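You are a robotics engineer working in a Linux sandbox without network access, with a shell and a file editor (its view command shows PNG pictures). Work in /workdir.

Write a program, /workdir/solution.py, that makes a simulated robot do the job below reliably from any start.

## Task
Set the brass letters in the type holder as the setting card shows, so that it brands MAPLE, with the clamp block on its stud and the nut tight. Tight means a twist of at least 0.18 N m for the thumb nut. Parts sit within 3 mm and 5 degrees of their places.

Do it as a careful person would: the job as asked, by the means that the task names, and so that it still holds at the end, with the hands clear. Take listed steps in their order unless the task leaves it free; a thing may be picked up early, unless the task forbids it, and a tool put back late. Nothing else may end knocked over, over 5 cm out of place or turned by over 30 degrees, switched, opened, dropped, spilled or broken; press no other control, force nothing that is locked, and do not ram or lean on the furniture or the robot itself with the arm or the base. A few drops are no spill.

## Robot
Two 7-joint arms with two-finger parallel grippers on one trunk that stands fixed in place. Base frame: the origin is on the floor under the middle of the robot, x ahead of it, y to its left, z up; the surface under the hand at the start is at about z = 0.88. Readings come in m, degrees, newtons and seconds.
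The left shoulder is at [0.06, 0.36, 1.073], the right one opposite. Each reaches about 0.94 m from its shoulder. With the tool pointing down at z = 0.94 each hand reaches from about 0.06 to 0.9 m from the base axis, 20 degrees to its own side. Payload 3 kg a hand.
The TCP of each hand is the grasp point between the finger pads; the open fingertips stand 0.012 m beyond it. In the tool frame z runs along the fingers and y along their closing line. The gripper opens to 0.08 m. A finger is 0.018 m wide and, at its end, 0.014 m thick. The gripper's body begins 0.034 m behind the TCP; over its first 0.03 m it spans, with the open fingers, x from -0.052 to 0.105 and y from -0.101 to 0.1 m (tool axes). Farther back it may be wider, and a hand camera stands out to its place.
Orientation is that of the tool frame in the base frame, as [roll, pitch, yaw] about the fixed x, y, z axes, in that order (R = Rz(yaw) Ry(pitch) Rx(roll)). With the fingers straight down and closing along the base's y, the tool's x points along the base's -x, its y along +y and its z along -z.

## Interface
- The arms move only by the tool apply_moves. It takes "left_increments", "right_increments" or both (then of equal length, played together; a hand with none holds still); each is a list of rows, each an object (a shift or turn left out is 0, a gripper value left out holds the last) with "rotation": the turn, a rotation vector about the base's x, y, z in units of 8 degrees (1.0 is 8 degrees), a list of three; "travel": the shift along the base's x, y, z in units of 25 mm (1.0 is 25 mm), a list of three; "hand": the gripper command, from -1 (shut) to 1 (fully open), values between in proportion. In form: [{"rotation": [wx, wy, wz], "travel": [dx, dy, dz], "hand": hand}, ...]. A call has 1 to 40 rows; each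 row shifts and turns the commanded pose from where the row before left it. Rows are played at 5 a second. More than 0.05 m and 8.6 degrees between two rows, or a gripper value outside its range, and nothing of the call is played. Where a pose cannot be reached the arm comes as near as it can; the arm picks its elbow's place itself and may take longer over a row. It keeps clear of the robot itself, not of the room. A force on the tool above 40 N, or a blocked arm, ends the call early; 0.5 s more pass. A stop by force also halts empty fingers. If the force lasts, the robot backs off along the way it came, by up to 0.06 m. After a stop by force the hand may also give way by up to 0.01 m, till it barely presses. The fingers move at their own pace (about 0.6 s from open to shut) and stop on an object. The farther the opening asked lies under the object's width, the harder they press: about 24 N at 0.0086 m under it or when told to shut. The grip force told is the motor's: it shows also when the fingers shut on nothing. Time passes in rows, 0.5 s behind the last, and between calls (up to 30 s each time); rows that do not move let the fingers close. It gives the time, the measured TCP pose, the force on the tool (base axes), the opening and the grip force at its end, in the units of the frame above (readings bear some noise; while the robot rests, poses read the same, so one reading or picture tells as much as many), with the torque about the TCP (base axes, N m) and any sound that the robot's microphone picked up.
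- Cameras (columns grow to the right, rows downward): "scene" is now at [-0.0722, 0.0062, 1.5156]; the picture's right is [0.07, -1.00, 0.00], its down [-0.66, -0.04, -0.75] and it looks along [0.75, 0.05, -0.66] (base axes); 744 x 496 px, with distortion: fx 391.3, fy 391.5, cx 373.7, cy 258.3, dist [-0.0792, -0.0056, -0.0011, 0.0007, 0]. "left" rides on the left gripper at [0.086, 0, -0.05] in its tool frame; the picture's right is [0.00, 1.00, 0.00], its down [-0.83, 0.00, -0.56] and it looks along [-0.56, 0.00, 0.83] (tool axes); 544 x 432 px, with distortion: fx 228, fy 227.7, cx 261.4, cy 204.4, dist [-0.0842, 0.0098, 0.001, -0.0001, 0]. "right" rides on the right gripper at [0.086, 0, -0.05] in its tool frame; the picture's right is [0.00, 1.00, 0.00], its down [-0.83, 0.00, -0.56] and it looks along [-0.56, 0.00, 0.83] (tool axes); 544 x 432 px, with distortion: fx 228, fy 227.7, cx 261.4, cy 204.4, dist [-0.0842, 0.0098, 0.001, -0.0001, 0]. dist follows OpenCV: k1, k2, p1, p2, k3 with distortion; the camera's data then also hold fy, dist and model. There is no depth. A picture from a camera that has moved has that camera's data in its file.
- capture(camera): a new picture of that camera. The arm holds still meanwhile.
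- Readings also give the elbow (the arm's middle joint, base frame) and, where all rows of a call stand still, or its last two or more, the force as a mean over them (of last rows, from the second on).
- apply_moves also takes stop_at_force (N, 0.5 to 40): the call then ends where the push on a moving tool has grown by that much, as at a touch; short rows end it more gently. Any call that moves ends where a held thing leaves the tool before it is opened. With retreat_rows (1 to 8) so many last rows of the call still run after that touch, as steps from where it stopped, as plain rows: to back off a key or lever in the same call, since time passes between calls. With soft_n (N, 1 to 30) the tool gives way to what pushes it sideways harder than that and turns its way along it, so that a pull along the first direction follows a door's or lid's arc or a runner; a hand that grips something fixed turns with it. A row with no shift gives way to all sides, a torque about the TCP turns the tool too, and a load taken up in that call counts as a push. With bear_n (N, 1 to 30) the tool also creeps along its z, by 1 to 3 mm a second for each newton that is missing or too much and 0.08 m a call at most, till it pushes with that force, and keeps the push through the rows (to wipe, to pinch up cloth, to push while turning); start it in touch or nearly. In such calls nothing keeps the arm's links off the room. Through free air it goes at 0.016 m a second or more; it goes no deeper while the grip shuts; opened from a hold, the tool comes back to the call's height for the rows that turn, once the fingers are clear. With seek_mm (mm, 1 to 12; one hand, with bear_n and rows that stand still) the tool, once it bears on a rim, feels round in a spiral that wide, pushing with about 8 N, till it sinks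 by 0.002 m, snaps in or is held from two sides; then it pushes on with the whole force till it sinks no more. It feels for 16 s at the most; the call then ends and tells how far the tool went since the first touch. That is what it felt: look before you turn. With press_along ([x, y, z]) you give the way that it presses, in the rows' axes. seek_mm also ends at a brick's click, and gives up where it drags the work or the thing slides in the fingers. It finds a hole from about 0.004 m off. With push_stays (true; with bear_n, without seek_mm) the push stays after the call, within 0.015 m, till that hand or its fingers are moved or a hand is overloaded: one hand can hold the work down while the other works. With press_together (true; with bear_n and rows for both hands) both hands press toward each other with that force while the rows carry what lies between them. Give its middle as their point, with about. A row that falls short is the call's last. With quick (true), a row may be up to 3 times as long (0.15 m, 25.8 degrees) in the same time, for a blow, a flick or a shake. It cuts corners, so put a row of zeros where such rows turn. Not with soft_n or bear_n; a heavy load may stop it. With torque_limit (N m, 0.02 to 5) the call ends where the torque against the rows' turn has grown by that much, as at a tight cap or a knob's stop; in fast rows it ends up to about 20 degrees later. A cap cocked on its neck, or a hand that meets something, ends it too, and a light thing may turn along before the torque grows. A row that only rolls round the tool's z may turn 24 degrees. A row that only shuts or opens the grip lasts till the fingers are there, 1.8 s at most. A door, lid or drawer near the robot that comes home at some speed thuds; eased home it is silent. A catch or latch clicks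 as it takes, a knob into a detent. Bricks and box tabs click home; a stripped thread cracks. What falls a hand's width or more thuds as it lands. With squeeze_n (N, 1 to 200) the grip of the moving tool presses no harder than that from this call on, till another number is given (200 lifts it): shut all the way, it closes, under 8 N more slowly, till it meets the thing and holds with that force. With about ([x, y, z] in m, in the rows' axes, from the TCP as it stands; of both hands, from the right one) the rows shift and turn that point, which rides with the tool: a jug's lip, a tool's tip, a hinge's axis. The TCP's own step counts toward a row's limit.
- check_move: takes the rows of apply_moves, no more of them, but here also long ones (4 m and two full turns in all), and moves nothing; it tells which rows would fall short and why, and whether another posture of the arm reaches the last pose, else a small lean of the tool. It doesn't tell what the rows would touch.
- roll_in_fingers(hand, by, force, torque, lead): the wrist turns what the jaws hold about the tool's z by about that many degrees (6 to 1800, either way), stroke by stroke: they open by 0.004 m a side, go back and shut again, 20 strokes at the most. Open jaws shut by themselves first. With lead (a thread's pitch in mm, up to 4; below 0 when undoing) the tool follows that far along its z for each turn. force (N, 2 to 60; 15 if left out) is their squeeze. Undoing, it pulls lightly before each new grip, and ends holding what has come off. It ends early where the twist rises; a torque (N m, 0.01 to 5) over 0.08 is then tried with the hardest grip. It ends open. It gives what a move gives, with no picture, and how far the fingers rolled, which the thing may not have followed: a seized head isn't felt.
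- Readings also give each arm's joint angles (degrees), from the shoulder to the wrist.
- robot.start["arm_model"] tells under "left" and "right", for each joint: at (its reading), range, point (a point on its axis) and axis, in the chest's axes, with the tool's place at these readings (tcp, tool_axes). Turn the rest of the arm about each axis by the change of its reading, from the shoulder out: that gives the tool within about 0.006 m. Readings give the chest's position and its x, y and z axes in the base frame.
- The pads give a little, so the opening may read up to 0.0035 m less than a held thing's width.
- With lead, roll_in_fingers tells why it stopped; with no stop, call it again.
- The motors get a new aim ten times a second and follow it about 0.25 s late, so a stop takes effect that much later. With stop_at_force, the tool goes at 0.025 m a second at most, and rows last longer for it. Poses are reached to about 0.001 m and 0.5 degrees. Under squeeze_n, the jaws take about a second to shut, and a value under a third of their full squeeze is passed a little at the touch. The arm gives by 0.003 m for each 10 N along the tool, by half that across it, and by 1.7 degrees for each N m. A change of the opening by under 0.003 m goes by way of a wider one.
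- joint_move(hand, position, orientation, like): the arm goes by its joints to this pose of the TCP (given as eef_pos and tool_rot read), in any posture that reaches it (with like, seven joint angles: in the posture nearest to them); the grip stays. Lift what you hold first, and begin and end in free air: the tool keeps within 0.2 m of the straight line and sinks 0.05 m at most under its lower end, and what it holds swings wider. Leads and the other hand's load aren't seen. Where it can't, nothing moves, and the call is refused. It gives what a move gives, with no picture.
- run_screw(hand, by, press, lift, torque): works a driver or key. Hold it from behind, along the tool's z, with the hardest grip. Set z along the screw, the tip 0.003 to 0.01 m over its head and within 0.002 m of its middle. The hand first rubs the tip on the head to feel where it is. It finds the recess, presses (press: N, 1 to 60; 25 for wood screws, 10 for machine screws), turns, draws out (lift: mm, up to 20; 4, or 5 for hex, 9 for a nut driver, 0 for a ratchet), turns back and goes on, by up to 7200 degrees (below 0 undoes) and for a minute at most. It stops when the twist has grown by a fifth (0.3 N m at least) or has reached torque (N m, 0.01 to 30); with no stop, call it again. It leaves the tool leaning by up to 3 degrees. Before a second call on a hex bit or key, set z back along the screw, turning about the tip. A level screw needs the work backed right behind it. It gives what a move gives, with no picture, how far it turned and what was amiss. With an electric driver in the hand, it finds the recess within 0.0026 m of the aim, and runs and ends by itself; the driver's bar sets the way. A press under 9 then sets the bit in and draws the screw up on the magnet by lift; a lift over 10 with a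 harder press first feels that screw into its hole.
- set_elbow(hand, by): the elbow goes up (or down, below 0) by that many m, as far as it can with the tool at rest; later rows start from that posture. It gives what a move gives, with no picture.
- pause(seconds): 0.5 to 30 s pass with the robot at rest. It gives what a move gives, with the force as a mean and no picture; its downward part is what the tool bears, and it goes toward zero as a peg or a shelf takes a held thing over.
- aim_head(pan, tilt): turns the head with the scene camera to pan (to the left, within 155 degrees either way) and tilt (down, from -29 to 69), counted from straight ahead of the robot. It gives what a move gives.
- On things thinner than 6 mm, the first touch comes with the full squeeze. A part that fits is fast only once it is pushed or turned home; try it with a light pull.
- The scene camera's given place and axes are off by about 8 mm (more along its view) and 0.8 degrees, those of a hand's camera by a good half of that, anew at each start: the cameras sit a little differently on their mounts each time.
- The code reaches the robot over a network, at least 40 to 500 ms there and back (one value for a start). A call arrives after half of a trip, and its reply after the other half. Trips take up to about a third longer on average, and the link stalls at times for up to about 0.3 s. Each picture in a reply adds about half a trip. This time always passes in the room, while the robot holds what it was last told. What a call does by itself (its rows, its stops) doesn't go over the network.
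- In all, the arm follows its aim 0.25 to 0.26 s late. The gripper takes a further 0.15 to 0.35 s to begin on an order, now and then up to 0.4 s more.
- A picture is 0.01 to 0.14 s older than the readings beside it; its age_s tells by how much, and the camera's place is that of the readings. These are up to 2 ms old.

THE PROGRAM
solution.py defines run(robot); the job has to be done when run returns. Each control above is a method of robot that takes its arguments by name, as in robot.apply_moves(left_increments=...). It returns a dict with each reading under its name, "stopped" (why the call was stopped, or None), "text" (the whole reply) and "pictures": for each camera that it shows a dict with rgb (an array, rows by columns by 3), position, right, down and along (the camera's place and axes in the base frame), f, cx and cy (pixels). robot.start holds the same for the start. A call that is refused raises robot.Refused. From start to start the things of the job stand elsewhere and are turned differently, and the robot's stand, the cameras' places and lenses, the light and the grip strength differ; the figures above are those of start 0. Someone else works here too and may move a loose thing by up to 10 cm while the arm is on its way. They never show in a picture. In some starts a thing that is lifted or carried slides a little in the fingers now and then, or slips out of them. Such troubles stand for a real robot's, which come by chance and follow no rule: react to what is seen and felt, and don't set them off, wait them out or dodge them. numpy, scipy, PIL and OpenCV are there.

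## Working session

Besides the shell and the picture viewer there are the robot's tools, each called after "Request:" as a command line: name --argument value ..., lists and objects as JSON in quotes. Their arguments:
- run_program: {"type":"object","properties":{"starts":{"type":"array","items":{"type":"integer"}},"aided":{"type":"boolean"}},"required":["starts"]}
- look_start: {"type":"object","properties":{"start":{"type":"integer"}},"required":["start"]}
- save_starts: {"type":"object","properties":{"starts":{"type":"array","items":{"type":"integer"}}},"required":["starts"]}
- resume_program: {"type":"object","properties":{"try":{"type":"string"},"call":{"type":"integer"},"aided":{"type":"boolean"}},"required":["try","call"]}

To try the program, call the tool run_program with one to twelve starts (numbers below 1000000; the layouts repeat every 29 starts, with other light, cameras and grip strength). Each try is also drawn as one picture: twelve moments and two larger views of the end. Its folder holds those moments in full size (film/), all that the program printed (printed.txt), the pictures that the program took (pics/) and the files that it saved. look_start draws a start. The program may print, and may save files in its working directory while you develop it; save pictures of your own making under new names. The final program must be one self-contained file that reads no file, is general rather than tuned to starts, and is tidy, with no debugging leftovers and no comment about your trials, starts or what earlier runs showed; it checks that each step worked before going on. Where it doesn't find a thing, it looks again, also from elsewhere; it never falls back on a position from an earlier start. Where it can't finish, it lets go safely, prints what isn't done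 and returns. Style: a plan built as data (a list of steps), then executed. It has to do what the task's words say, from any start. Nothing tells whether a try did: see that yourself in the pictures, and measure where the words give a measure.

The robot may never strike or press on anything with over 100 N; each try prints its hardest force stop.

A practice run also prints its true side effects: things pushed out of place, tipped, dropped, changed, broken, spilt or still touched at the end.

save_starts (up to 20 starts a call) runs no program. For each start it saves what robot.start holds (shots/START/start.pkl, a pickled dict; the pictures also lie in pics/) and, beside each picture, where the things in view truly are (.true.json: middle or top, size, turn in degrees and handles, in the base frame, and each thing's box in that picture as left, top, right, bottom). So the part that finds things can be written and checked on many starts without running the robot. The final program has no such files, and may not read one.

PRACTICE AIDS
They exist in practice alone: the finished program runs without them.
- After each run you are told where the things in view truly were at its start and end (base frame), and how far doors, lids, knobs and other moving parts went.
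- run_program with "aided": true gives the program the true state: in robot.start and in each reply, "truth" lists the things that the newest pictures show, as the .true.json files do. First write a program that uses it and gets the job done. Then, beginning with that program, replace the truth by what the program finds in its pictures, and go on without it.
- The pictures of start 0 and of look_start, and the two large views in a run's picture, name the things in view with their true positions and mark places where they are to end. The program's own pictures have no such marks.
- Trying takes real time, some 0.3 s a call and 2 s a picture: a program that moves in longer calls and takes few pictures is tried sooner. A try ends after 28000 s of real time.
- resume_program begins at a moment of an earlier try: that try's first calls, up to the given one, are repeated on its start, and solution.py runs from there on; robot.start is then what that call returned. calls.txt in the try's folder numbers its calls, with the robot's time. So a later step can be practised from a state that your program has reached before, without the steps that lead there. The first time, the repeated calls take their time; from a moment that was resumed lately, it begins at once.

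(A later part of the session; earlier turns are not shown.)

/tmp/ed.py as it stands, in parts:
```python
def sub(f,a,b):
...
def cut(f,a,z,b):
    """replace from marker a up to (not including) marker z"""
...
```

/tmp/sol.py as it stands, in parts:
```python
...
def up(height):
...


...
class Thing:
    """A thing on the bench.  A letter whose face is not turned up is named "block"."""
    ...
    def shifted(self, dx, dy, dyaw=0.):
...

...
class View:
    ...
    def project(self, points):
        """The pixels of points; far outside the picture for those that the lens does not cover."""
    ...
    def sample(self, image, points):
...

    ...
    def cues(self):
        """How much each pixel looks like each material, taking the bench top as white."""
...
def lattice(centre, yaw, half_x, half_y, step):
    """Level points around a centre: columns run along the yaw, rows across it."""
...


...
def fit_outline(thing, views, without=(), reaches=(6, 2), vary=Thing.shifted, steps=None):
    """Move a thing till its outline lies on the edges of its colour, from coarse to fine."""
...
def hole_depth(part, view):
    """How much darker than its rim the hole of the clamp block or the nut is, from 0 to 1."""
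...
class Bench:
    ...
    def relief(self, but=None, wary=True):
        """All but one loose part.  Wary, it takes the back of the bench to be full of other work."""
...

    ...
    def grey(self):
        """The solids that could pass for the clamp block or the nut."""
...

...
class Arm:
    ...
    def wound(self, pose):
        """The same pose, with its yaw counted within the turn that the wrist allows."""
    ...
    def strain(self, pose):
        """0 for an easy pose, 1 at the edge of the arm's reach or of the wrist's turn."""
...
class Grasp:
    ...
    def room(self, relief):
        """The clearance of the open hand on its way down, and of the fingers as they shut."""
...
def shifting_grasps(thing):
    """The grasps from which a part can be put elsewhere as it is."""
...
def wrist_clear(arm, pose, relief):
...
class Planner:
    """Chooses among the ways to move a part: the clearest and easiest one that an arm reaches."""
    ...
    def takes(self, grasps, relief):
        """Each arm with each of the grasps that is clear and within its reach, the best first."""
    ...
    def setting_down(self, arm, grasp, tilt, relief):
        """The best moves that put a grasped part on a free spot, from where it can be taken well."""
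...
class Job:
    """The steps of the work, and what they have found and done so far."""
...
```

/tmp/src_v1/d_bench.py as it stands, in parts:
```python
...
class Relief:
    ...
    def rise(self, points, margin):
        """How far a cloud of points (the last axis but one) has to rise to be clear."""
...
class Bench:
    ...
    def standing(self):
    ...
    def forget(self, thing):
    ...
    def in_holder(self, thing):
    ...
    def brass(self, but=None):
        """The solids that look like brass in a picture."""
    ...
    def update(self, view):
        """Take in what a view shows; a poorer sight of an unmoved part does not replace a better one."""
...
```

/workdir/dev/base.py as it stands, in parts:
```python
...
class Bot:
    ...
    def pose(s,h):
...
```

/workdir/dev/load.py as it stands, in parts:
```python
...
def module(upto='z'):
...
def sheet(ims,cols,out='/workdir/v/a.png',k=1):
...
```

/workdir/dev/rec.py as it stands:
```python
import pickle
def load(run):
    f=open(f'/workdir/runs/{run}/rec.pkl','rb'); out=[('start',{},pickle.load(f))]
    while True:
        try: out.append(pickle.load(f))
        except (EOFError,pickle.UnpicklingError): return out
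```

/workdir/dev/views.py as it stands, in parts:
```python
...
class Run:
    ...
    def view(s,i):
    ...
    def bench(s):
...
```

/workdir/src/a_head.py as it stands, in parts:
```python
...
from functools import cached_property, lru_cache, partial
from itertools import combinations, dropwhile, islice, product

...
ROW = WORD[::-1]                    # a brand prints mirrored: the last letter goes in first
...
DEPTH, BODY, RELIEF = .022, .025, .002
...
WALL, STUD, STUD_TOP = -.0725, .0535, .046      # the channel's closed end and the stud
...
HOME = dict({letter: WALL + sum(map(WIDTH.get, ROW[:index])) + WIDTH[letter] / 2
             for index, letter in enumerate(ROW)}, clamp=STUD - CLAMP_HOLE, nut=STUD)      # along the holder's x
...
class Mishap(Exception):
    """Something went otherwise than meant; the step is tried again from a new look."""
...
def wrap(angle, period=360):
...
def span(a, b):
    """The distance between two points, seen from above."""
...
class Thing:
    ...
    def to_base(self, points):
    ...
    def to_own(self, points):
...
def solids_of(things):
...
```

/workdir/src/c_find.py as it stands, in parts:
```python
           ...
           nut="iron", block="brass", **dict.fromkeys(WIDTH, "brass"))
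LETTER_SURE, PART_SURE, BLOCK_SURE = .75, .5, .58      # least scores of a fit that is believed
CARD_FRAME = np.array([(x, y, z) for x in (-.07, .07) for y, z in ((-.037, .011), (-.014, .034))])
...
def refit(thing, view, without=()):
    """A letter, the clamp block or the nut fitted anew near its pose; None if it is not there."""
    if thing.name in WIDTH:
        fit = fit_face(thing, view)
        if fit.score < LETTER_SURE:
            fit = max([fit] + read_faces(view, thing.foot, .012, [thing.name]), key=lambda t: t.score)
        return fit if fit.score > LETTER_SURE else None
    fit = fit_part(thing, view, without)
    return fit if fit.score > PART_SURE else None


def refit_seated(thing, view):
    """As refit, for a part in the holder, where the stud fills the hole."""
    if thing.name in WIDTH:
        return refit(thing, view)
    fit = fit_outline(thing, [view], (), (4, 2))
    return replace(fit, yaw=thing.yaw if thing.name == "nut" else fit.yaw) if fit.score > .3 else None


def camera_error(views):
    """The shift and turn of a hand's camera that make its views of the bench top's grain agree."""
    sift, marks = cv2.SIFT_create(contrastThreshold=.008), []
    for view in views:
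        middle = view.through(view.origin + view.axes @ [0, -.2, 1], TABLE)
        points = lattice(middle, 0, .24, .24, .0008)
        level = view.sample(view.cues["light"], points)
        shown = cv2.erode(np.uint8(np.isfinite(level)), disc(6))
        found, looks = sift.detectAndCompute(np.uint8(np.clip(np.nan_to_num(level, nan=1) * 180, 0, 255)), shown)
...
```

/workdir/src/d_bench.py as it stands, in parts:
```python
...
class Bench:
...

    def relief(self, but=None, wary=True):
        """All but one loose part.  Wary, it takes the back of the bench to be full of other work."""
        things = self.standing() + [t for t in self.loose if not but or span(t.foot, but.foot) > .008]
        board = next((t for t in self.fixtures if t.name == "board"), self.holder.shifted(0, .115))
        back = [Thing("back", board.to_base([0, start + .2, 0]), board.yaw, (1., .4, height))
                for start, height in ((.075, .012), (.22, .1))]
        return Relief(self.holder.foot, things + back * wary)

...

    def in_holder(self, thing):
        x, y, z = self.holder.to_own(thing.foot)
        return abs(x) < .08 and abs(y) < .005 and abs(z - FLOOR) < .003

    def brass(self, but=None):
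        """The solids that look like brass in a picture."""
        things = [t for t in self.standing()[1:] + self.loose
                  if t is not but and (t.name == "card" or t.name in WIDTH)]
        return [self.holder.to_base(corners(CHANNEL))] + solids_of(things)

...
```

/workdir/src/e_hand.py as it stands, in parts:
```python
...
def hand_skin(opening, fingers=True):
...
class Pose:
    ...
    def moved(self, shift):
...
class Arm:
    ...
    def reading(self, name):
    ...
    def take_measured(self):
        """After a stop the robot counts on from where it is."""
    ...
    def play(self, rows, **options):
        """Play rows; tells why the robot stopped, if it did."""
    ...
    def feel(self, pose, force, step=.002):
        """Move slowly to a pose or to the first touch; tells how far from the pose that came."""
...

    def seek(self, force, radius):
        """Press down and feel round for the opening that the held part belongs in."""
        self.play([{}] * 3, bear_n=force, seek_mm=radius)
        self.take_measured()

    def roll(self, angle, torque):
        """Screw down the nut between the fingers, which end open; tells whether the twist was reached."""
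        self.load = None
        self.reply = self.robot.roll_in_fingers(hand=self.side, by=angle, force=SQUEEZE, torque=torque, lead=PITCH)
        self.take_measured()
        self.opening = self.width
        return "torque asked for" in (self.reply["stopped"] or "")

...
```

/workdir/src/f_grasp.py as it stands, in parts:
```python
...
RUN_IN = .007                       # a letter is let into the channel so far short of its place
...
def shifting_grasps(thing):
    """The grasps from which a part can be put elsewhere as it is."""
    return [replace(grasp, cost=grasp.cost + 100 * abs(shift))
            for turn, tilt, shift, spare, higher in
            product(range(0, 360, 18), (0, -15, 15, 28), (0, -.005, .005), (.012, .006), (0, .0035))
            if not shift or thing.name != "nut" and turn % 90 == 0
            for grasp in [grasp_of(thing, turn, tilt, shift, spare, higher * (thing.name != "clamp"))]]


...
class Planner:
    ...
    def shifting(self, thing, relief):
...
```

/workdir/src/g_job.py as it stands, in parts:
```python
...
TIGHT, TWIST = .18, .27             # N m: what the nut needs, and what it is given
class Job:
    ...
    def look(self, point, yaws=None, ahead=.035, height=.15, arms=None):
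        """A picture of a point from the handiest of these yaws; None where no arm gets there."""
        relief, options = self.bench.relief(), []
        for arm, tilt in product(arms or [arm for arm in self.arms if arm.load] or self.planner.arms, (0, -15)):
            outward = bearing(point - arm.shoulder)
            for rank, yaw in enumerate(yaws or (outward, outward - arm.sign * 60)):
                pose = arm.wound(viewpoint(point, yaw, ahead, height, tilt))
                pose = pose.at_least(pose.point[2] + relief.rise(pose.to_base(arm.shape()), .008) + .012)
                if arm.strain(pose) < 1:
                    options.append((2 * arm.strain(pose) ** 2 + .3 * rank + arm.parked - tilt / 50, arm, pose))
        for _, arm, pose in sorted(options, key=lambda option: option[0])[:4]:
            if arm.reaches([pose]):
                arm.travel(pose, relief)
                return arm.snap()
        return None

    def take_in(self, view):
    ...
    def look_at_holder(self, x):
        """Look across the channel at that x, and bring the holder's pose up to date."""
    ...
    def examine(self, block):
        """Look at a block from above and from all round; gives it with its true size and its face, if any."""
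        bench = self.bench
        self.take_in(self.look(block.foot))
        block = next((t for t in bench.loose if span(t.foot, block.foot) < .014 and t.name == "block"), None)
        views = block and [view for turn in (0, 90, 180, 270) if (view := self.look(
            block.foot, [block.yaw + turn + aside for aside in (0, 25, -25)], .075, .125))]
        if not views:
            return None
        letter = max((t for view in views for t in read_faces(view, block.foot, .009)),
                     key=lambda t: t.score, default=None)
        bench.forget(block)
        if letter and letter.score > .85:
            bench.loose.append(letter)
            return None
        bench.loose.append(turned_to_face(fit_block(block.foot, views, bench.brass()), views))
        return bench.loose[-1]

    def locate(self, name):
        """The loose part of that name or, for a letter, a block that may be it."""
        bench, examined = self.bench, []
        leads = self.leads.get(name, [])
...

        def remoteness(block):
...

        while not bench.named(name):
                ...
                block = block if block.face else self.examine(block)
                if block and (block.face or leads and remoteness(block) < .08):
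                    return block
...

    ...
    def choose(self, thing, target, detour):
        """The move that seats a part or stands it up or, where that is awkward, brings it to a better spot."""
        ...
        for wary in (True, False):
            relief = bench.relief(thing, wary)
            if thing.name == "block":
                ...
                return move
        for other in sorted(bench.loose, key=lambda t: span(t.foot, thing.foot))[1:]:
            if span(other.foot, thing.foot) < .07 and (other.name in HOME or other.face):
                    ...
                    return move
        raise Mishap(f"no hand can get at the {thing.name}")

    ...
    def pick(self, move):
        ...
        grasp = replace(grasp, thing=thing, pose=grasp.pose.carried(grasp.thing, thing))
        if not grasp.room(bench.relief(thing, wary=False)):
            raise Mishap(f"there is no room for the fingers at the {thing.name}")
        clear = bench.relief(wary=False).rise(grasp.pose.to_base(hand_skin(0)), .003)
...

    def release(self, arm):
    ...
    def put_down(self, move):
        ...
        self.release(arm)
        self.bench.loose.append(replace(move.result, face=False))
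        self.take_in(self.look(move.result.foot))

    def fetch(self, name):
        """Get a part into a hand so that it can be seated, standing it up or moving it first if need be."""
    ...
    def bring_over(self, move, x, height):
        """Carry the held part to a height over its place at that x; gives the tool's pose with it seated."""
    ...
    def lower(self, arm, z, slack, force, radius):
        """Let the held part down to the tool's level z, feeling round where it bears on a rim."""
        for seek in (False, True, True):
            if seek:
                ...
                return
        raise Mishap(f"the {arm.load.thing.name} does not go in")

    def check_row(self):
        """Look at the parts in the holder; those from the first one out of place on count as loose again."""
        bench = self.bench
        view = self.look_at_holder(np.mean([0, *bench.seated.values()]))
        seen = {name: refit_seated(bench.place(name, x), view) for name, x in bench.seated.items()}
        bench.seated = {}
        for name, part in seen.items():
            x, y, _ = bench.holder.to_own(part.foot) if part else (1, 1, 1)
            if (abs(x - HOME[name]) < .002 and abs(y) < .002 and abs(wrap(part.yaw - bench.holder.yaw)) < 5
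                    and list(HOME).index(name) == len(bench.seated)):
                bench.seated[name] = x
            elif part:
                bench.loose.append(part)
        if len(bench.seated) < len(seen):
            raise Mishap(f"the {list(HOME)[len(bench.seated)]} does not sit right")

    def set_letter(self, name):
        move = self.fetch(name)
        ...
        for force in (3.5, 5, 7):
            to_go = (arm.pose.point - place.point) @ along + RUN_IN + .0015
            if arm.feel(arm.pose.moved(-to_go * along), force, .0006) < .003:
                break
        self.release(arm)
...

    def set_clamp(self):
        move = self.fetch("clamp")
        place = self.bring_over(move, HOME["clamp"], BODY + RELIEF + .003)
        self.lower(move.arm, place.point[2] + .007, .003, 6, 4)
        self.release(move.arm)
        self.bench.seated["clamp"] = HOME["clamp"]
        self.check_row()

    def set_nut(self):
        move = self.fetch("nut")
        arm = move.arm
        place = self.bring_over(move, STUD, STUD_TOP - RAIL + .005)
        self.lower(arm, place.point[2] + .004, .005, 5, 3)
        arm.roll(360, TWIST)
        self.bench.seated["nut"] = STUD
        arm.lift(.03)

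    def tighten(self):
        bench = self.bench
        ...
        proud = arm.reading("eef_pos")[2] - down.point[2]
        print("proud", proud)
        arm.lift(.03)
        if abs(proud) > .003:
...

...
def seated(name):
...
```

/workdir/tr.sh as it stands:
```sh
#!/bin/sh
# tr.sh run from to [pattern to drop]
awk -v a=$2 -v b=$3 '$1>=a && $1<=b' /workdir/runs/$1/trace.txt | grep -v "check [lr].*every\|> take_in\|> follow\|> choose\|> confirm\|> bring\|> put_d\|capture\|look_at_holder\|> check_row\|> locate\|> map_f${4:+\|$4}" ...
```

View /workdir/v/a.png

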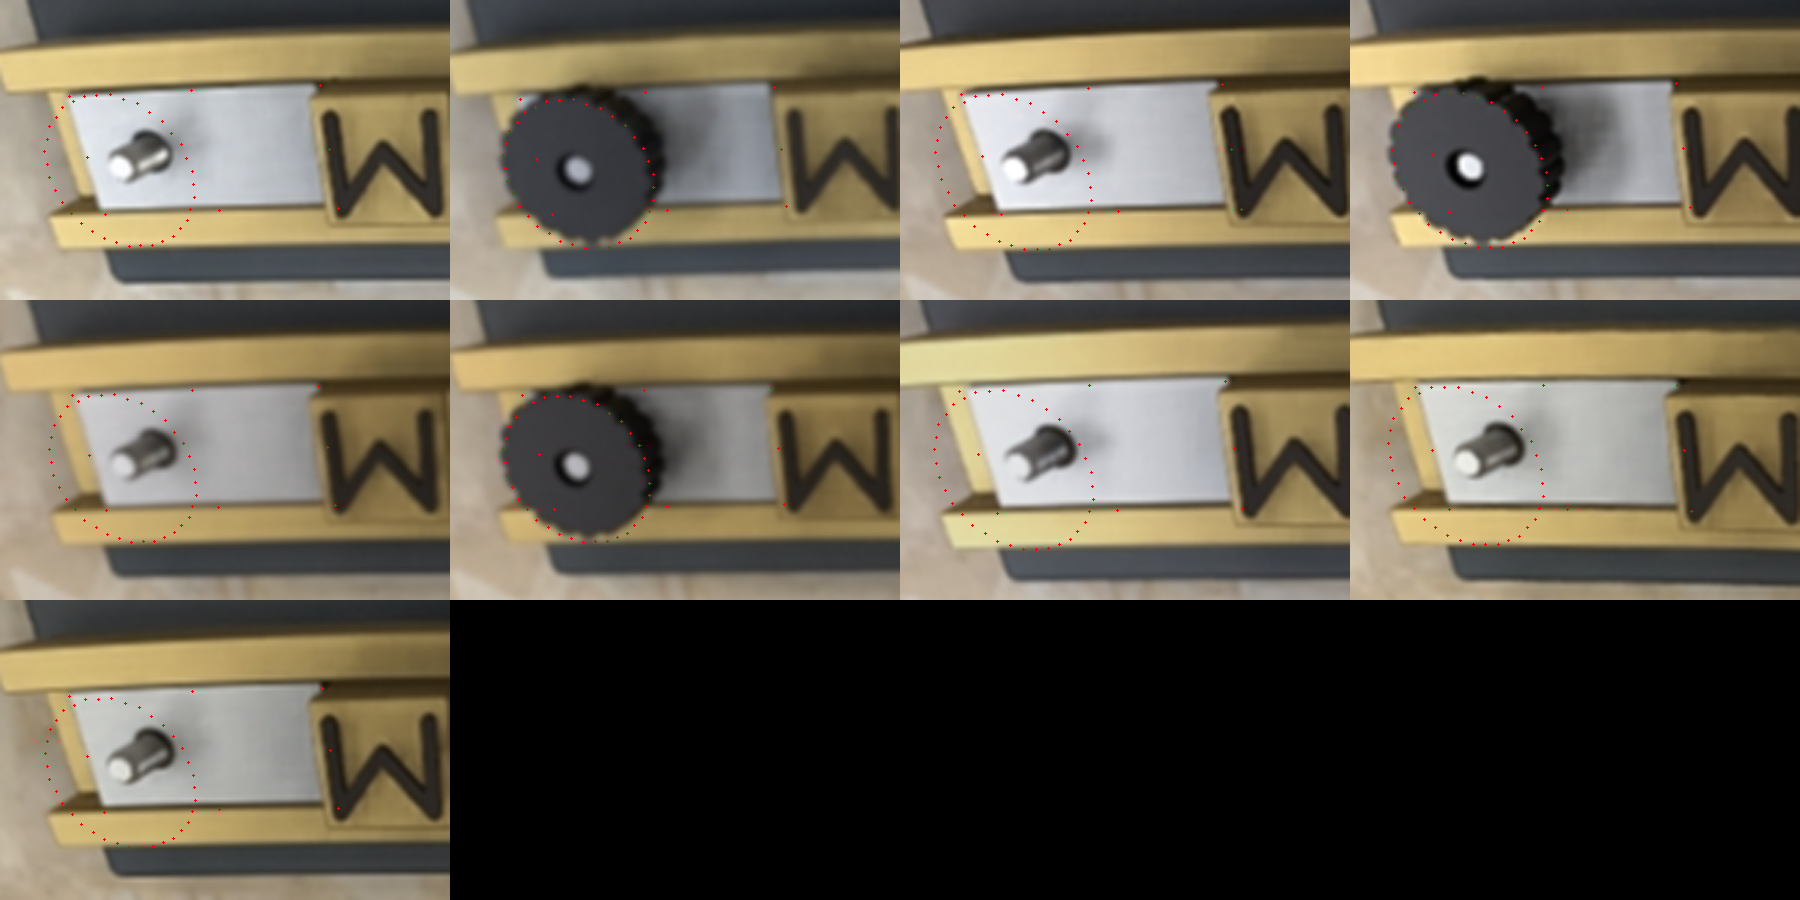

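```bash
cd /workdir && grep "< follow_holder" runs/013_start18/trace.txt | awk '{printf "%s %s%s | ", $1,$5,$6}'; echo; for r in 2 18 39 38 9; do echo; echo -n "$r: "; grep "bear_n" runs/013_start$r/trace.txt | sed 's/.*seek_mm.: \(.\)}/\1/; s/\[[^]]*, \([0-9.]*\)\] \[[^]]*\] F/z\1 F/; s/M .*\(sank\|snap\|held from\|went since\).*touch: / \1 /; s/M .*/ ?/' | sed 's/, /,/g; s/0\.0/.0/g' | cut -c1-70| tr '\n' '|'; done; echo; W=150 ./tr.sh 013_start18 262 290 'take_in\|check' | cut -d' ' -f1,3- | tail -22
```

```text
48 holder[0.448,0.4051, | 62 holder[0.4464,0.4086, | 65 holder[0.4459,0.4086, | 76 holder[0.4439,0.4067, | 91 holder[0.4429,0.4089, | 102 holder[0.4417,0.4076, | 112 holder[0.443,0.409, | 144 holder[0.4422,0.4081, | 158 holder[0.4341,0.4042, | 185 holder[0.4338,0.404, | 197 holder[0.4346,0.4047, | 224 holder[0.4339,0.404, | 236 holder[0.4342,0.4051, | 249 holder[0.4334,0.4043, | 261 holder[0.4286,0.4034, | 269 holder[0.4287,0.4035, | 285 holder[0.4293,0.404, | 313 holder[0.4284,0.4049, | 

2: 4 z0.9275 F [6.0,-2.3,6.5]  went since [.0007,.0012,.0]|4 z0.9287 F [0.1,0.5,0.1]  went since [-.0011,-.0055,.0001]|4 z0.9283 F [-0.9,.0,2.1]  went since [-.0011,-.0006,.0001]|4 z0.9277 F [-1.4,0.9,-0.4]  went since [-.0024,.0,.0001]|4 z0.9263 F [-0.1,-0.3,0.8]  went since [.0007,.0001,-.0056]|
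18: 4 z0.9289 F [5.4,6.2,7.1]  went since [.0001,-.0011,-.0001]|4 z0.9284 F [1.6,0.4,7.3]  went since [-.0002,-.0004,-.0003]|4 z0.9267 F [1.3,-2.8,9.8]  went since [-.0087,-.0045,.0]|4 z0.9263 F [2.2,-7.5,4.2]  went since [-.0066,-.0021,.0]|3 z0.9357 F [.0,0.4,-0.2]  went since [-.0011,-.0019,-.006]|
39: 4 z0.9273 F [4.2,0.2,7.2]  went since [.0003,.0019,.0]|4 z0.9271 F [-2.6,-1.3,0.2]  went since [-.0014,-.0024,.0001]|4 z0.9273 F [-1.2,-0.2,6.0]  went since [-.0044,-.0041,.0]|4 z0.9263 F [0.2,0.4,0.9]  went since [-.0011,.0012,-.0063]|
38: 3 z0.9346 F [0.2,0.1,-0.5]  went since [.0002,-.0001,-.0053]|
9: 4 z0.9289 F [-0.2,-0.2,8.4]  went since [-.0038,.0044,.0]|4 z0.9265 F [.0,0.3,1.2]  went since [-.0009,-.0013,-.0194]|3 z0.9349 F [0.1,-0.5,1.0]  went since [-.0001,-.0005,-.0057]|
271 apply l 10 [.6272,.3509,1.0186] [-180.0,-.2,179.4] F [.2,.5,-.4] M .02 w .0458 .0 
272 < locate nut[.5767,.3518,.88] -5.5 s0.75/.19
273 < choose <left nut[.5767,.3518,.88] -5.5 s0.75/.19 P[.5767,.3518,.895] 54 0 o0.038 -> P[.4662,.3654,.929] 60 0 c0.1 seat>
274 apply l 11 [.5764,.3516,.9405] [-179.8,-.2,-125.3] F [1.0,-.6,.0] M .0 w .0372 .1 
275 < confirm nut[.5768,.352,.88] -5.5 s0.77/.18
276 apply l 4 [.5762,.3514,.9084] [-179.8,-.2,-125.3] F [.5,-.5,-.3] M .02 w .0372 .0 
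277 apply l 3 [.5769,.3533,.9097] [-179.8,-.2,-125.3] F [.1,.2,-.1] M .01 w .0372 .0 
278 apply l 3 [.5775,.3523,.9087] [-179.8,-.2,-125.3] F [.3,.8,-.1] M .01 w .0372 .1 
279 apply l 3 [.5775,.3523,.9087] [-179.8,-.2,-125.3] F [.2,.3,.4] M -.03 w .0372 .0 
280 apply l 7 {'f': 4} [.5768,.3534,.8959] [-179.8,-.2,-125.3] F [.9,-.2,-.6] M -.05 w .0372 .0 
281 apply l 3 {'squeeze_n': 40} [.5768,.3534,.8958] [-179.8,-.2,-125.3] F [.2,.1,-.2] M -.01 w .0248 27.1 
282 apply l 5 [.5776,.3534,.9169] [-179.8,-.2,-125.3] F [-.2,-.8,-.3] M -.01 w .0245 27.4 
283 apply l 5 [.5766,.3521,.9503] [-179.8,-.2,-125.3] F [-.9,.3,-.8] M .03 w .0245 26.9 
284 apply l 9 [.4673,.3641,.9704] [-179.6,-.1,-120.5] F [.1,.3,-.6] M .02 w .0245 27.1 
285 HELD nut [-0. -.3 .6] tilt 0
285 < follow_holder holder[.4293,.404,.88] -45.1 s0.77/.23
286 apply l 5 [.4675,.366,.9467] [-179.6,-.1,-120.5] F [.1,-.8,-.4] M .01 w .0245 27.0 
287 apply l 3 [.4672,.3679,.9467] [-179.6,-.1,-120.5] F [.0,.2,-.5] M -.04 w .0245 26.6 
288 apply l 3 [.468,.367,.9476] [-179.6,-.1,-120.5] F [-.5,.1,-1.2] M -.01 w .0245 27.5 
289 apply l 3 [.468,.367,.9476] [-179.6,-.1,-120.5] F [.4,-.1,.3] M .01 w .0245 27.2 
289 < bring_over P[.4676,.3671,.9298] 60 0
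290 apply l 9 {'f': 4} [.4675,.3678,.9418] [-179.6,-.1,-120.5] F [-.4,-.1,-.3] M .0 w .0245 27.0 STOP5 force
```

```bash
cd /workdir && f() { grep -v "apply\|capture\|check [lr]\|> take_in\|follow_h\|> choose\|> confirm\|> locate\|calibrate\|> map\|recover\|look_at\|> check_row\|> put_d\|> bring" runs/$1/trace.txt | awk -v a=$2 -v b=$3 '$1>=a && $1<=b' | sed 's/\b0\.\([0-9]\)/.\1/g; s/, /,/g; s/  */ /g; s/,.88\]/]/g; s/ face=False//g; s/\(\.[0-9][0-9][0-9]\)[0-9]/\1/g' | cut -d' ' -f2,4- | cut -c1-$4; }; f 013_start4 20 100 330 | awk '!/take_in/ || (++n==9 || n==12 || n>14 && n%4==0)'; echo; f 013_start11 70 110 260 | grep -v take_in | head -8; echo; f 013_start10 20 50 400 | tail -14
```

```text
28 < map_fixtures [holder[.654,.019] -89.9 s0.66/.16,board[.770,-.015] 270.2 s0.61/.22,card[.674,.245] 272.3 s0.90/.29,vice[.644,-.304] 270.4 s0.36/.48,scale[.985,-.098] 269.5 s0.31/.72]
28 > examine block[.716,-.044] 87.8 s0.71/.21 [21.9 18.7 20. ]
31 < take_in [P[.819,.129] 64.0 s0.90/.39,L[.810,.208] 93.8 s0.79/.40,H[.769,.080,.888] -92.3 s0.95/.21,block[.716,-.044] 87.8 s0.71/.21 [21.9 18.7 20. ],clamp[.673,-.163] 178.5 s0.90/.36,A[.613,-.108] 128.9 s0.95/.25,S[.769,-.063,.888] 91.6 s0.92/.18,block[.825,-.030] -1.7 s0.82/.28 [26.3 15.2 20. ],nut[.717,.017] -8.7 s0.79/.1
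43 < examine block[.712,-.043] 178.6 s0.81/.15 [25. 21.5 23.1] face=True
43 < locate block[.712,-.043] 178.6 s0.81/.15 [25. 21.5 23.1] face=True
44 < choose <right block[.712,-.043] 178.6 s0.81/.15 [25. 21.5 23.1] face=True P[.704,-.043,.902] -1 -25 o0.034 -> P[.753,-.346,.903] -80 55 c9.0 shift>
46 < confirm block[.712,-.043] 178.6 s0.81/.15 [25. 21.5 23.1] face=True
65 > examine block[.825,-.030] -1.7 s0.82/.28 [26.3 15.2 20. ]
65 < take_in [P[.819,.129] 64.0 s0.90/.39,L[.810,.208] 93.8 s0.79/.40,H[.769,.080,.888] -92.3 s0.95/.21,clamp[.673,-.163] 178.5 s0.90/.36,A[.613,-.108] 128.9 s0.95/.25,S[.769,-.063,.888] 91.6 s0.92/.18,block[.825,-.030] -1.7 s0.82/.28 [26.3 15.2 20. ],nut[.717,.017] -8.7 s0.79/.18,M[.751,-.336] -80.6 s0.98/.18]
75 < take_in [H[.769,.080,.888] -92.3 s0.95/.21,A[.613,-.108] 128.9 s0.95/.25,S[.769,-.063,.888] 91.6 s0.92/.18,block[.825,-.030] -1.7 s0.82/.28 [26.3 15.2 20. ],M[.751,-.336] -80.6 s0.98/.18,nut[.716,.017] -8.3 s0.72/.19,clamp[.673,-.163] 177.9 s0.86/.18,P[.819,.129] 63.0 s0.92/.33,L[.810,.208] 94.5 s0.83/.29]
90 < take_in [H[.769,.080,.888] -92.3 s0.95/.21,S[.769,-.063,.888] 91.6 s0.92/.18,block[.825,-.030] -1.7 s0.82/.28 [26.3 15.2 20. ],M[.751,-.336] -80.6 s0.98/.18,nut[.716,.017] -8.3 s0.72/.19,clamp[.673,-.163] 177.9 s0.86/.18,P[.819,.129] 62.7 s0.96/.22,L[.810,.208] 95.1 s0.98/.19,A[.613,-.108] 129.2 s0.97/.19]

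79 < examine block[.771,-.010] 1.5 s0.83/.16 [25. 21.6 14.9] face=True
79 < locate block[.771,-.010] 1.5 s0.83/.16 [25. 21.6 14.9] face=True
81 < choose <right M[.764,.023] -158.7 s0.83/.19 P[.764,.022,.911] 21 -15 o0.034 -> P[.760,-.216,.911] 0 -15 c2.0 shift>
83 < confirm M[.765,.023] -159.0 s0.83/.19
86 < check_row [E0.7]
86 > examine block[.768,-.010] 1.4 s0.86/.18 [17.8 21. 20. ]
98 < examine block[.771,-.010] 1.7 s0.83/.16 [25. 21.9 14. ] face=True
98 < locate block[.771,-.010] 1.7 s0.83/.16 [25. 21.9 14. ] face=True

32 < take_in [P[.502,.303] -79.4 s0.95/.29,L[.666,.092] -110.4 s0.92/.36,H[.620,.180,.888] 87.9 s0.95/.22,S[.619,.036,.888] -88.1 s0.91/.30,M[.549,-.025] -178.3 s0.92/.28,nut[.465,.002] 3.0 s0.82/.21,A[.557,-.078] -104.4 s0.87/.23,block[.454,-.085] 53.5 s0.79/.23 [21.2 15.6 20. ],clamp[.490,-.056] -74.0 s0.78/.16]
32 ! confirm the E is not where it was
35 < check_row []
39 < take_in [P[.502,.303] -79.4 s0.95/.29,L[.666,.092] -110.4 s0.92/.36,H[.620,.180,.888] 87.9 s0.95/.22,S[.619,.036,.888] -88.1 s0.91/.30,M[.549,-.025] -178.3 s0.92/.28,nut[.465,.002] 3.0 s0.82/.21,A[.557,-.078] -104.4 s0.87/.23,clamp[.490,-.056] -74.0 s0.78/.16,E[.454,-.084] 143.4 s0.88/.22]
39 < locate E[.454,-.084] 143.4 s0.88/.22
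40 < choose <left clamp[.490,-.056] -74.0 s0.78/.16 P[.496,-.054,.900] 16 28 o0.059 -> P[.535,.255,.900] 0 28 c2.7 shift>
42 < take_in [P[.502,.303] -79.4 s0.95/.29,L[.666,.092] -110.4 s0.92/.36,H[.620,.180,.888] 87.9 s0.95/.22,S[.619,.036,.888] -88.1 s0.91/.30,nut[.465,.002] 3.0 s0.82/.21,clamp[.490,-.056] -74.0 s0.78/.16,M[.55,-.025] -180.0 s0.91/.23,A[.556,-.077] -102.1 s0.95/.22,E[.455,-.084] 141.8 s0.97/.15]
42 ! confirm the clamp is not where it was
47 < check_row []
47 < locate E[.455,-.084] 141.8 s0.97/.15
47 ! choose no hand can get at the E
50 < check_row []
50 < locate E[.455,-.084] 141.8 s0.97/.15
50 ! choose no hand can get at the E
```

```bash
cd /workdir && W=140 ./tr.sh 013_start4 64 78 'take_in' | cut -d' ' -f1,3-; grep "check [lr]" runs/013_start4/trace.txt | awk '$1>=64 && $1<=78' | cut -c1-170 | head -5; cat > /tmp/t14.py <<'E'
import sys; sys.path.insert(0,'dev')
import rec, load, numpy as np
ims=[]
for a in sys.argv[1:]:
    run,*cs=a.split(':'); R=rec.load(run)
    for c in cs:
        i=max(i for i,(n,k,r) in enumerate(R) if n=='capture' and i<=int(c)); ims.append(R[i][2]['pictures'][R[i][1]['camera']]['rgb'][:340])
load.sheet(ims,3)
E
python /tmp/t14.py 013_start4:68 013_start11:83 013_start10:32:42:39 013_start39:202
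```

```text
 171 apply r 5 [.8121,-.3344,1.0446] [-179.9,14.8,-178.2] F [.1,.8,.1] M .0 w .0338 .1 
 171 > examine block[.8254,-.0304,.88] -1.7 s0.82/.28 [26.3 15.2 20. ] face=False
 179 apply r 16 [.759,.05,1.0441] [-179.8,14.9,-149.5] F [-.4,-.5,-.1] M -.02 w .0338 .1 
 185 apply r 10 [.7526,-.1346,1.02] [180.0,.2,-162.1] F [.0,.7,-.1] M -.01 w .0338 .1 
 196 apply r 27 [.3001,-.5782,1.171] [-179.8,.0,180.0] F [.2,.6,.3] M .05 w .0338 .0 
 203 apply l 26 [.7525,.1751,1.0185] [179.9,-.3,165.1] F [.4,.0,.4] M -.02 w .0799 .1 
 212 apply l 26 [.2995,.5781,1.1704] [179.8,.0,179.7] F [.2,.3,.1] M .03 w .0799 .1 
 219 apply r 28 [.8211,-.0913,1.0433] [-179.8,14.9,-104.5] F [.0,.3,-.1] M -.02 w .0338 .1 
 66  171    check right every row is in reach
 69  179    check right every row is in reach
 73  196    check left every row is in reach
 77  212    check right every row is in reach
```

View /workdir/v/a.png

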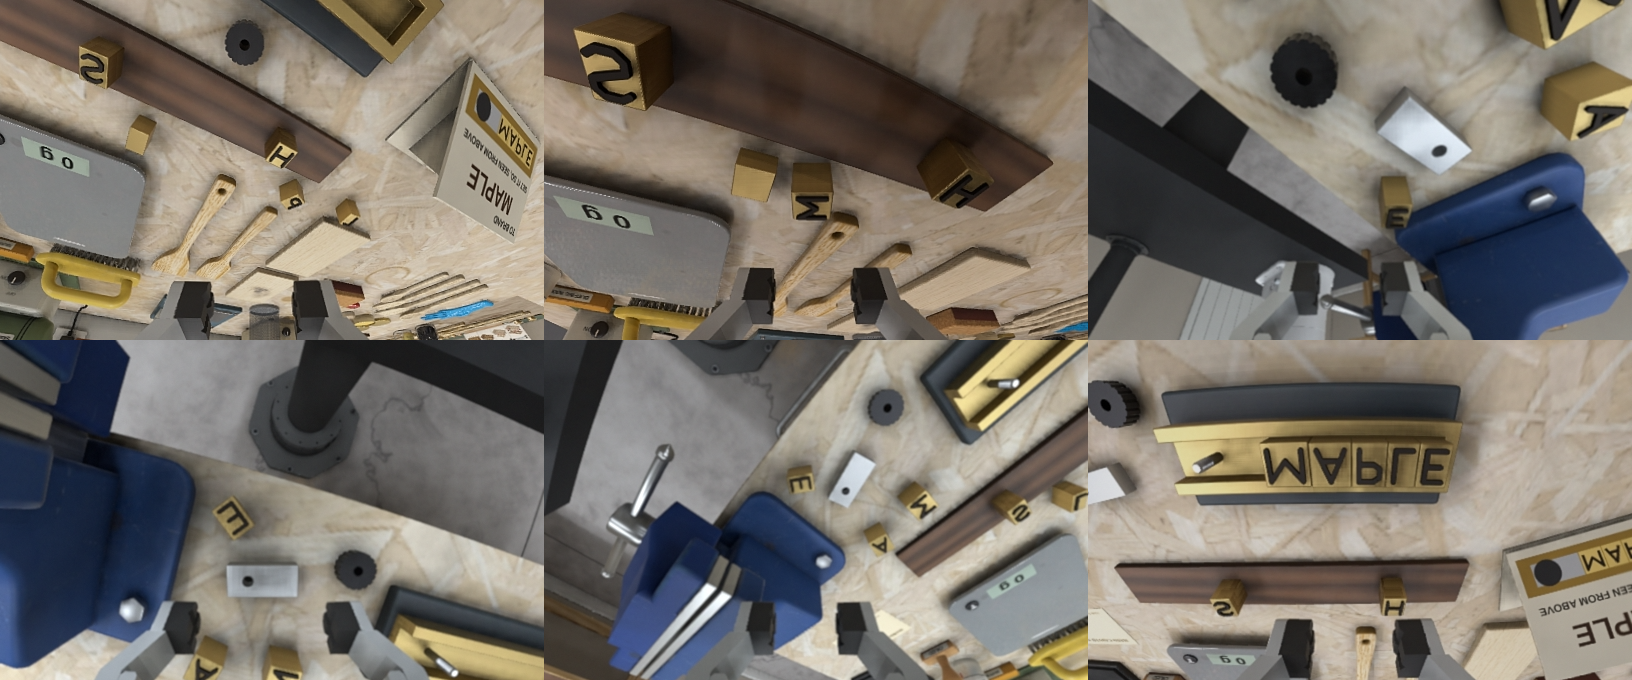

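```bash
cd /workdir && cat > /tmp/t15.py <<'E'
import sys; sys.path.insert(0,'dev')
import views, load, numpy as np, cv2, re
from dataclasses import replace
S=load.module(); r=views.Run(S,'013_start10'); b=r.bench(); print([(t.name,np.round(t.foot,3).tolist(),t.yaw) for t in b.fixtures])
v=r.view(42); c=S.Thing('clamp',np.array([.49,-.056,.88]),-74)
top=S.lattice(c.foot+S.up(.012),c.yaw,.02,.008,.002)
print({k:round(float(np.nanmean(v.sample(q,top))),2) for k,q in v.cues.items()}, v.rgb[tuple(v.project(c.middle).astype(int)[::-1])])
f=S.fit_outline(c,[v],b.grey(),(5,2)); print(f.score,S.hole_depth(f,v),S.hole_depth(f.shifted(0,0,180),v),f.foot)
r.robot.check_move=lambda **k: dict(text='ok'); r.robot.Refused=ValueError
job=S.Job(r.robot); job.bench=b; job.planner=S.Planner(b,job.arms)
for a in job.arms: a.parked=True
E=S.Thing('E',np.array([.455,-.084,.88]),141.8); b.loose=[E]
rel=b.relief(E); G=[g for g in S.shifting_grasps(E) if g.room(rel)]; print(len(G))
for g in G[:40:3]: print(round(g.pose.yaw)%360,g.pose.tilt,g.room(rel),[(round(a.strain(a.wound(g.pose)),2),bool(S.wrist_clear(a,g.pose,rel))) for a in job.arms])
T=job.planner.takes(G,rel); print(len(T), [len(job.planner.setting_down(a,g,g.pose.tilt,rel)) for a,g,_ in T[:3]])
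E
python /tmp/t15.py | sed 's/np.float64//g'; grep "check [lr]" runs/013_start10/trace.txt | grep -v every | cut -c1-200 | head -3
```

```text
[('board', [0.621, 0.083, 0.88], 270.1), ('card', [0.605, 0.366, 0.88], 288.2), ('vice', [0.493, -0.203, 0.88], 270.5), ('scale', [0.841, -0.004, 0.88], 267.2)]
{'light': 0.97, 'brass': 0.0, 'rich': 0.0, 'ink': 0.04, 'iron': 0.01, 'steel': 0.57, 'blue': 0.0, 'wood': 0.0, 'bare': 1.0} [124 128 131]
0.41560281117757164 0.7013865113258362 0.0335659384727478 [ 0.48996667 -0.05643179  0.88      ]
0
0 []
```

```bash
cd /workdir && cat > /tmp/e3.py <<'E'
import sys; sys.path.insert(0,'/tmp')
from ed import *
cut('c_find.py','def refit_seated(','def camera_error','')
sub('c_find.py','''    return fit if fit.score > PART_SURE else None
''','''    return fit if fit.score > .6 * PART_SURE else None
''')
sub('c_find.py','LETTER_SURE, PART_SURE, BLOCK_SURE = .75, .5, .58 ','LETTER_SURE, PART_SURE, BLOCK_SURE = .75, .45, .58')
cut('e_hand.py','    def seek(','    def roll(','''    def press(self, force, radius):
        """Press down; with a radius, feel round that far for the opening that the held part belongs in."""
        self.play([{}] * 8, bear_n=force, **dict(seek_mm=radius) if radius else {})
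        self.take_measured()

''')
cut('d_bench.py','    def relief(','        board =','''    def relief(self, *but, wary=True, more=()):
        """All but some loose parts.  Wary, it takes the back of the bench to be full of other work."""
        things = self.standing() + [t for t in self.loose if all(span(t.foot, b.foot) > .008 for b in but)]
''')
sub('d_bench.py','things + back * wary)','things + back * wary + list(more))')
sub('f_grasp.py','(0, -15, 15, 28), (0, -.005','(0, -15, 15, -27, 27, 40), (0, -.005')
sub('g_job.py','self.planner.arms, (0, -15)):','self.planner.arms, (0, -15, -30)):')
cut('g_job.py','''        self.take_in(self.look(block.foot))
''','''        letter = max(''','''        above = self.look(block.foot)
        self.take_in(above)
        block = next((t for t in bench.loose if span(t.foot, block.foot) < .014 and t.name == "block"), None)
        if not block or not above:
            return None
        views = [view for turn in (0, 90, 180, 270) if (view := self.look(
            block.foot, [block.yaw + turn + aside for aside in (0, 25, -25)], .075, .125))] + [above]
''')
sub('g_job.py','''if block and (block.face or leads and remoteness(block) < .08):''','''if block and block.score > BLOCK_SURE:''')
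sub('g_job.py','''bench.relief(thing, wary)''','''bench.relief(thing, wary=wary)''')
cut('g_job.py','''        for other in sorted(bench.loose, key=lambda t: span(t.foot, thing.foot))[1:]:''','''        raise Mishap(f"no hand''','''        others = [t for t in bench.loose if t is not thing and (t.name in HOME or t.name == "block")]
        others.sort(key=lambda t: span(t.foot, thing.foot))
        kept_free = Thing("room", thing.foot, 0, (.2, .2, .0012))
        for count in range(1, len(others) + 1):
            if planner.takes(shifting_grasps(thing), bench.relief(thing, *others[:count], wary=False)):
                for other in others[count - 1::-1]:
                    if move := planner.shifting(other, bench.relief(other, wary=False, more=[kept_free])):
                        return move
                break
''')
sub('g_job.py','''        if not grasp.room(bench.relief(thing, wary=False)):
''','''        if bench.relief(thing, wary=False).rise(grasp.pose.to_base(hand_skin(round(grasp.opening - .002, 3))), 0) > .001:
            self.planner.failed.append(grasp.pose)
''')
cut('g_job.py','''        for seek in (False, True, True):''','''        raise Mishap(f"the {arm.load''','''        for ways in ((), (0,), (radius,), (radius,)):
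            for way in ways:
                arm.press(force, way)
            if arm.pose.point[2] > z + .002:
                arm.feel(arm.pose.moved(up(z - arm.pose.point[2])), 4)
            if arm.reading("eef_pos")[2] < z + slack:
                return
''')
cut('g_job.py','    def check_row(','    def set_letter','''    def check_row(self):
        """Read the letters in the holder.  Till the clamp block is on, those from the first one out of place
        on count as loose again."""
        bench = self.bench
        row = {name: x for name, x in bench.seated.items() if name in ROW}
        view = self.look_at_holder(np.mean([0, *row.values()]))
        seen = {name: refit(bench.place(name, x), view) for name, x in row.items()}
        good = list(takewhile(lambda name: seen[name] and bench.at_home(seen[name], .0022), row))
        bench.seated.update({name: bench.holder.to_own(seen[name].foot)[0] for name in good})
        for name in list(row)[len(good):] * ("clamp" not in bench.seated):
            del bench.seated[name]
            bench.loose += [seen[name]] * bool(seen[name])
        if len(good) < len(row):
            raise Mishap(f"the {ROW[len(good)]} does not sit right")

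''')
sub('a_head.py','islice, product','islice, product, takewhile')
cut('d_bench.py','    def in_holder(','    def brass(','''    def at_home(self, thing, slack):
        """Whether a part is at its place in the holder."""
        x, y, _ = self.holder.to_own(thing.foot)
        return max(abs(x - HOME[thing.name]), abs(y)) < slack and abs(wrap(thing.yaw - self.holder.yaw)) < 5

''')
sub('g_job.py','''            to_go = (arm.pose.point - place.point) @ along + RUN_IN + .0015
            if arm.feel(arm.pose.moved(-to_go * along), force, .0006) < .003:
''','''            to_go = (arm.pose.point - place.point) @ along + RUN_IN + .002
            if arm.feel(arm.pose.moved(-to_go * along), force, .0006) < .0023:
''')
cut('g_job.py','    def set_clamp(','    def set_nut','''    def set_clamp(self):
        bench, move = self.bench, self.fetch("clamp")
        place = self.bring_over(move, HOME["clamp"], BODY + RELIEF + .003)
        self.lower(move.arm, place.point[2] + .007, .003, 6, 4)
        self.release(move.arm)
        row = solids_of(bench.place(name, x) for name, x in bench.seated.items())
        bench.seated["clamp"] = HOME["clamp"]
        for x in (HOME["clamp"], HOME["clamp"] - .025):
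            view = self.look_at_holder(x)
            clamp = fit_outline(bench.place("clamp", HOME["clamp"]), [view], row, (4, 2))
            print("clamp", clamp.score, bench.holder.to_own(clamp.foot))
            if clamp.score > .3 and bench.at_home(clamp, .003):
                return
        del bench.seated["clamp"]
        self.leads["clamp"] = [clamp.foot]
        raise Mishap("the clamp block does not sit right")

''')
sub('g_job.py','''        arm.roll(360, TWIST)
        self.bench.seated["nut"] = STUD
''','''        self.bench.seated["nut"] = STUD
        arm.roll(360, TWIST)
''')
sub('g_job.py','''        print("proud", proud)
''','')
E
python /tmp/e3.py && ./mk.sh && cat >> /tmp/t15.py <<'E'
N=lambda n,x,y,a:S.Thing(n,np.array([x,y,.88]),a)
b.loose=[E,c,N('nut',.465,.002,0),N('M',.55,-.025,180),N('A',.557,-.078,-103)]
import time; t=time.time()
for i in range(4):
    m=job.choose(E,b.place('E',-.0645),2.5); print(m.grasp.thing.name,m.grasp.pose,m.place,time.time()-t)
    if m.grasp.thing is E: break
    b.forget(m.grasp.thing); b.loose.append(m.result)
E
sed -i 's/^r.robot.check_move/b.bare=np.float32((abs(b.holder.to_own(b.ground)[...,1]-.06)<.14))\nr.robot.check_move/' /tmp/t15.py; python /tmp/t15.py | sed 's/np.float64//g' | tail -9 | cut -c1-200
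```

```text
1703 solution.py
232 -27 0.003 [(0.0, True), ((0.84), True)]
232 -27 0.005 [(0.0, True), ((0.83), True)]
232 -27 0.0005 [(0.0, True), ((0.84), True)]
250 -27 0.0015 [(0.0, True), ((1.4), True)]
250 -27 0.005 [(0.0, True), ((1.4), True)]
268 -27 0.0015 [(0.0, True), ((1.48), True)]
286 -27 0.005 [(0.0, True), ((0.92), True)]
40 [4, 4, 4]
E Pose(point=array([ 0.45554867, -0.08250877,  0.91227799]), yaw=(-110.19999999999996), tilt=-27) Pose(point=array([ 0.61231202, -0.11482331,  0.91227799]), yaw=(-80.0), tilt=-27) 2.908083438873291
```

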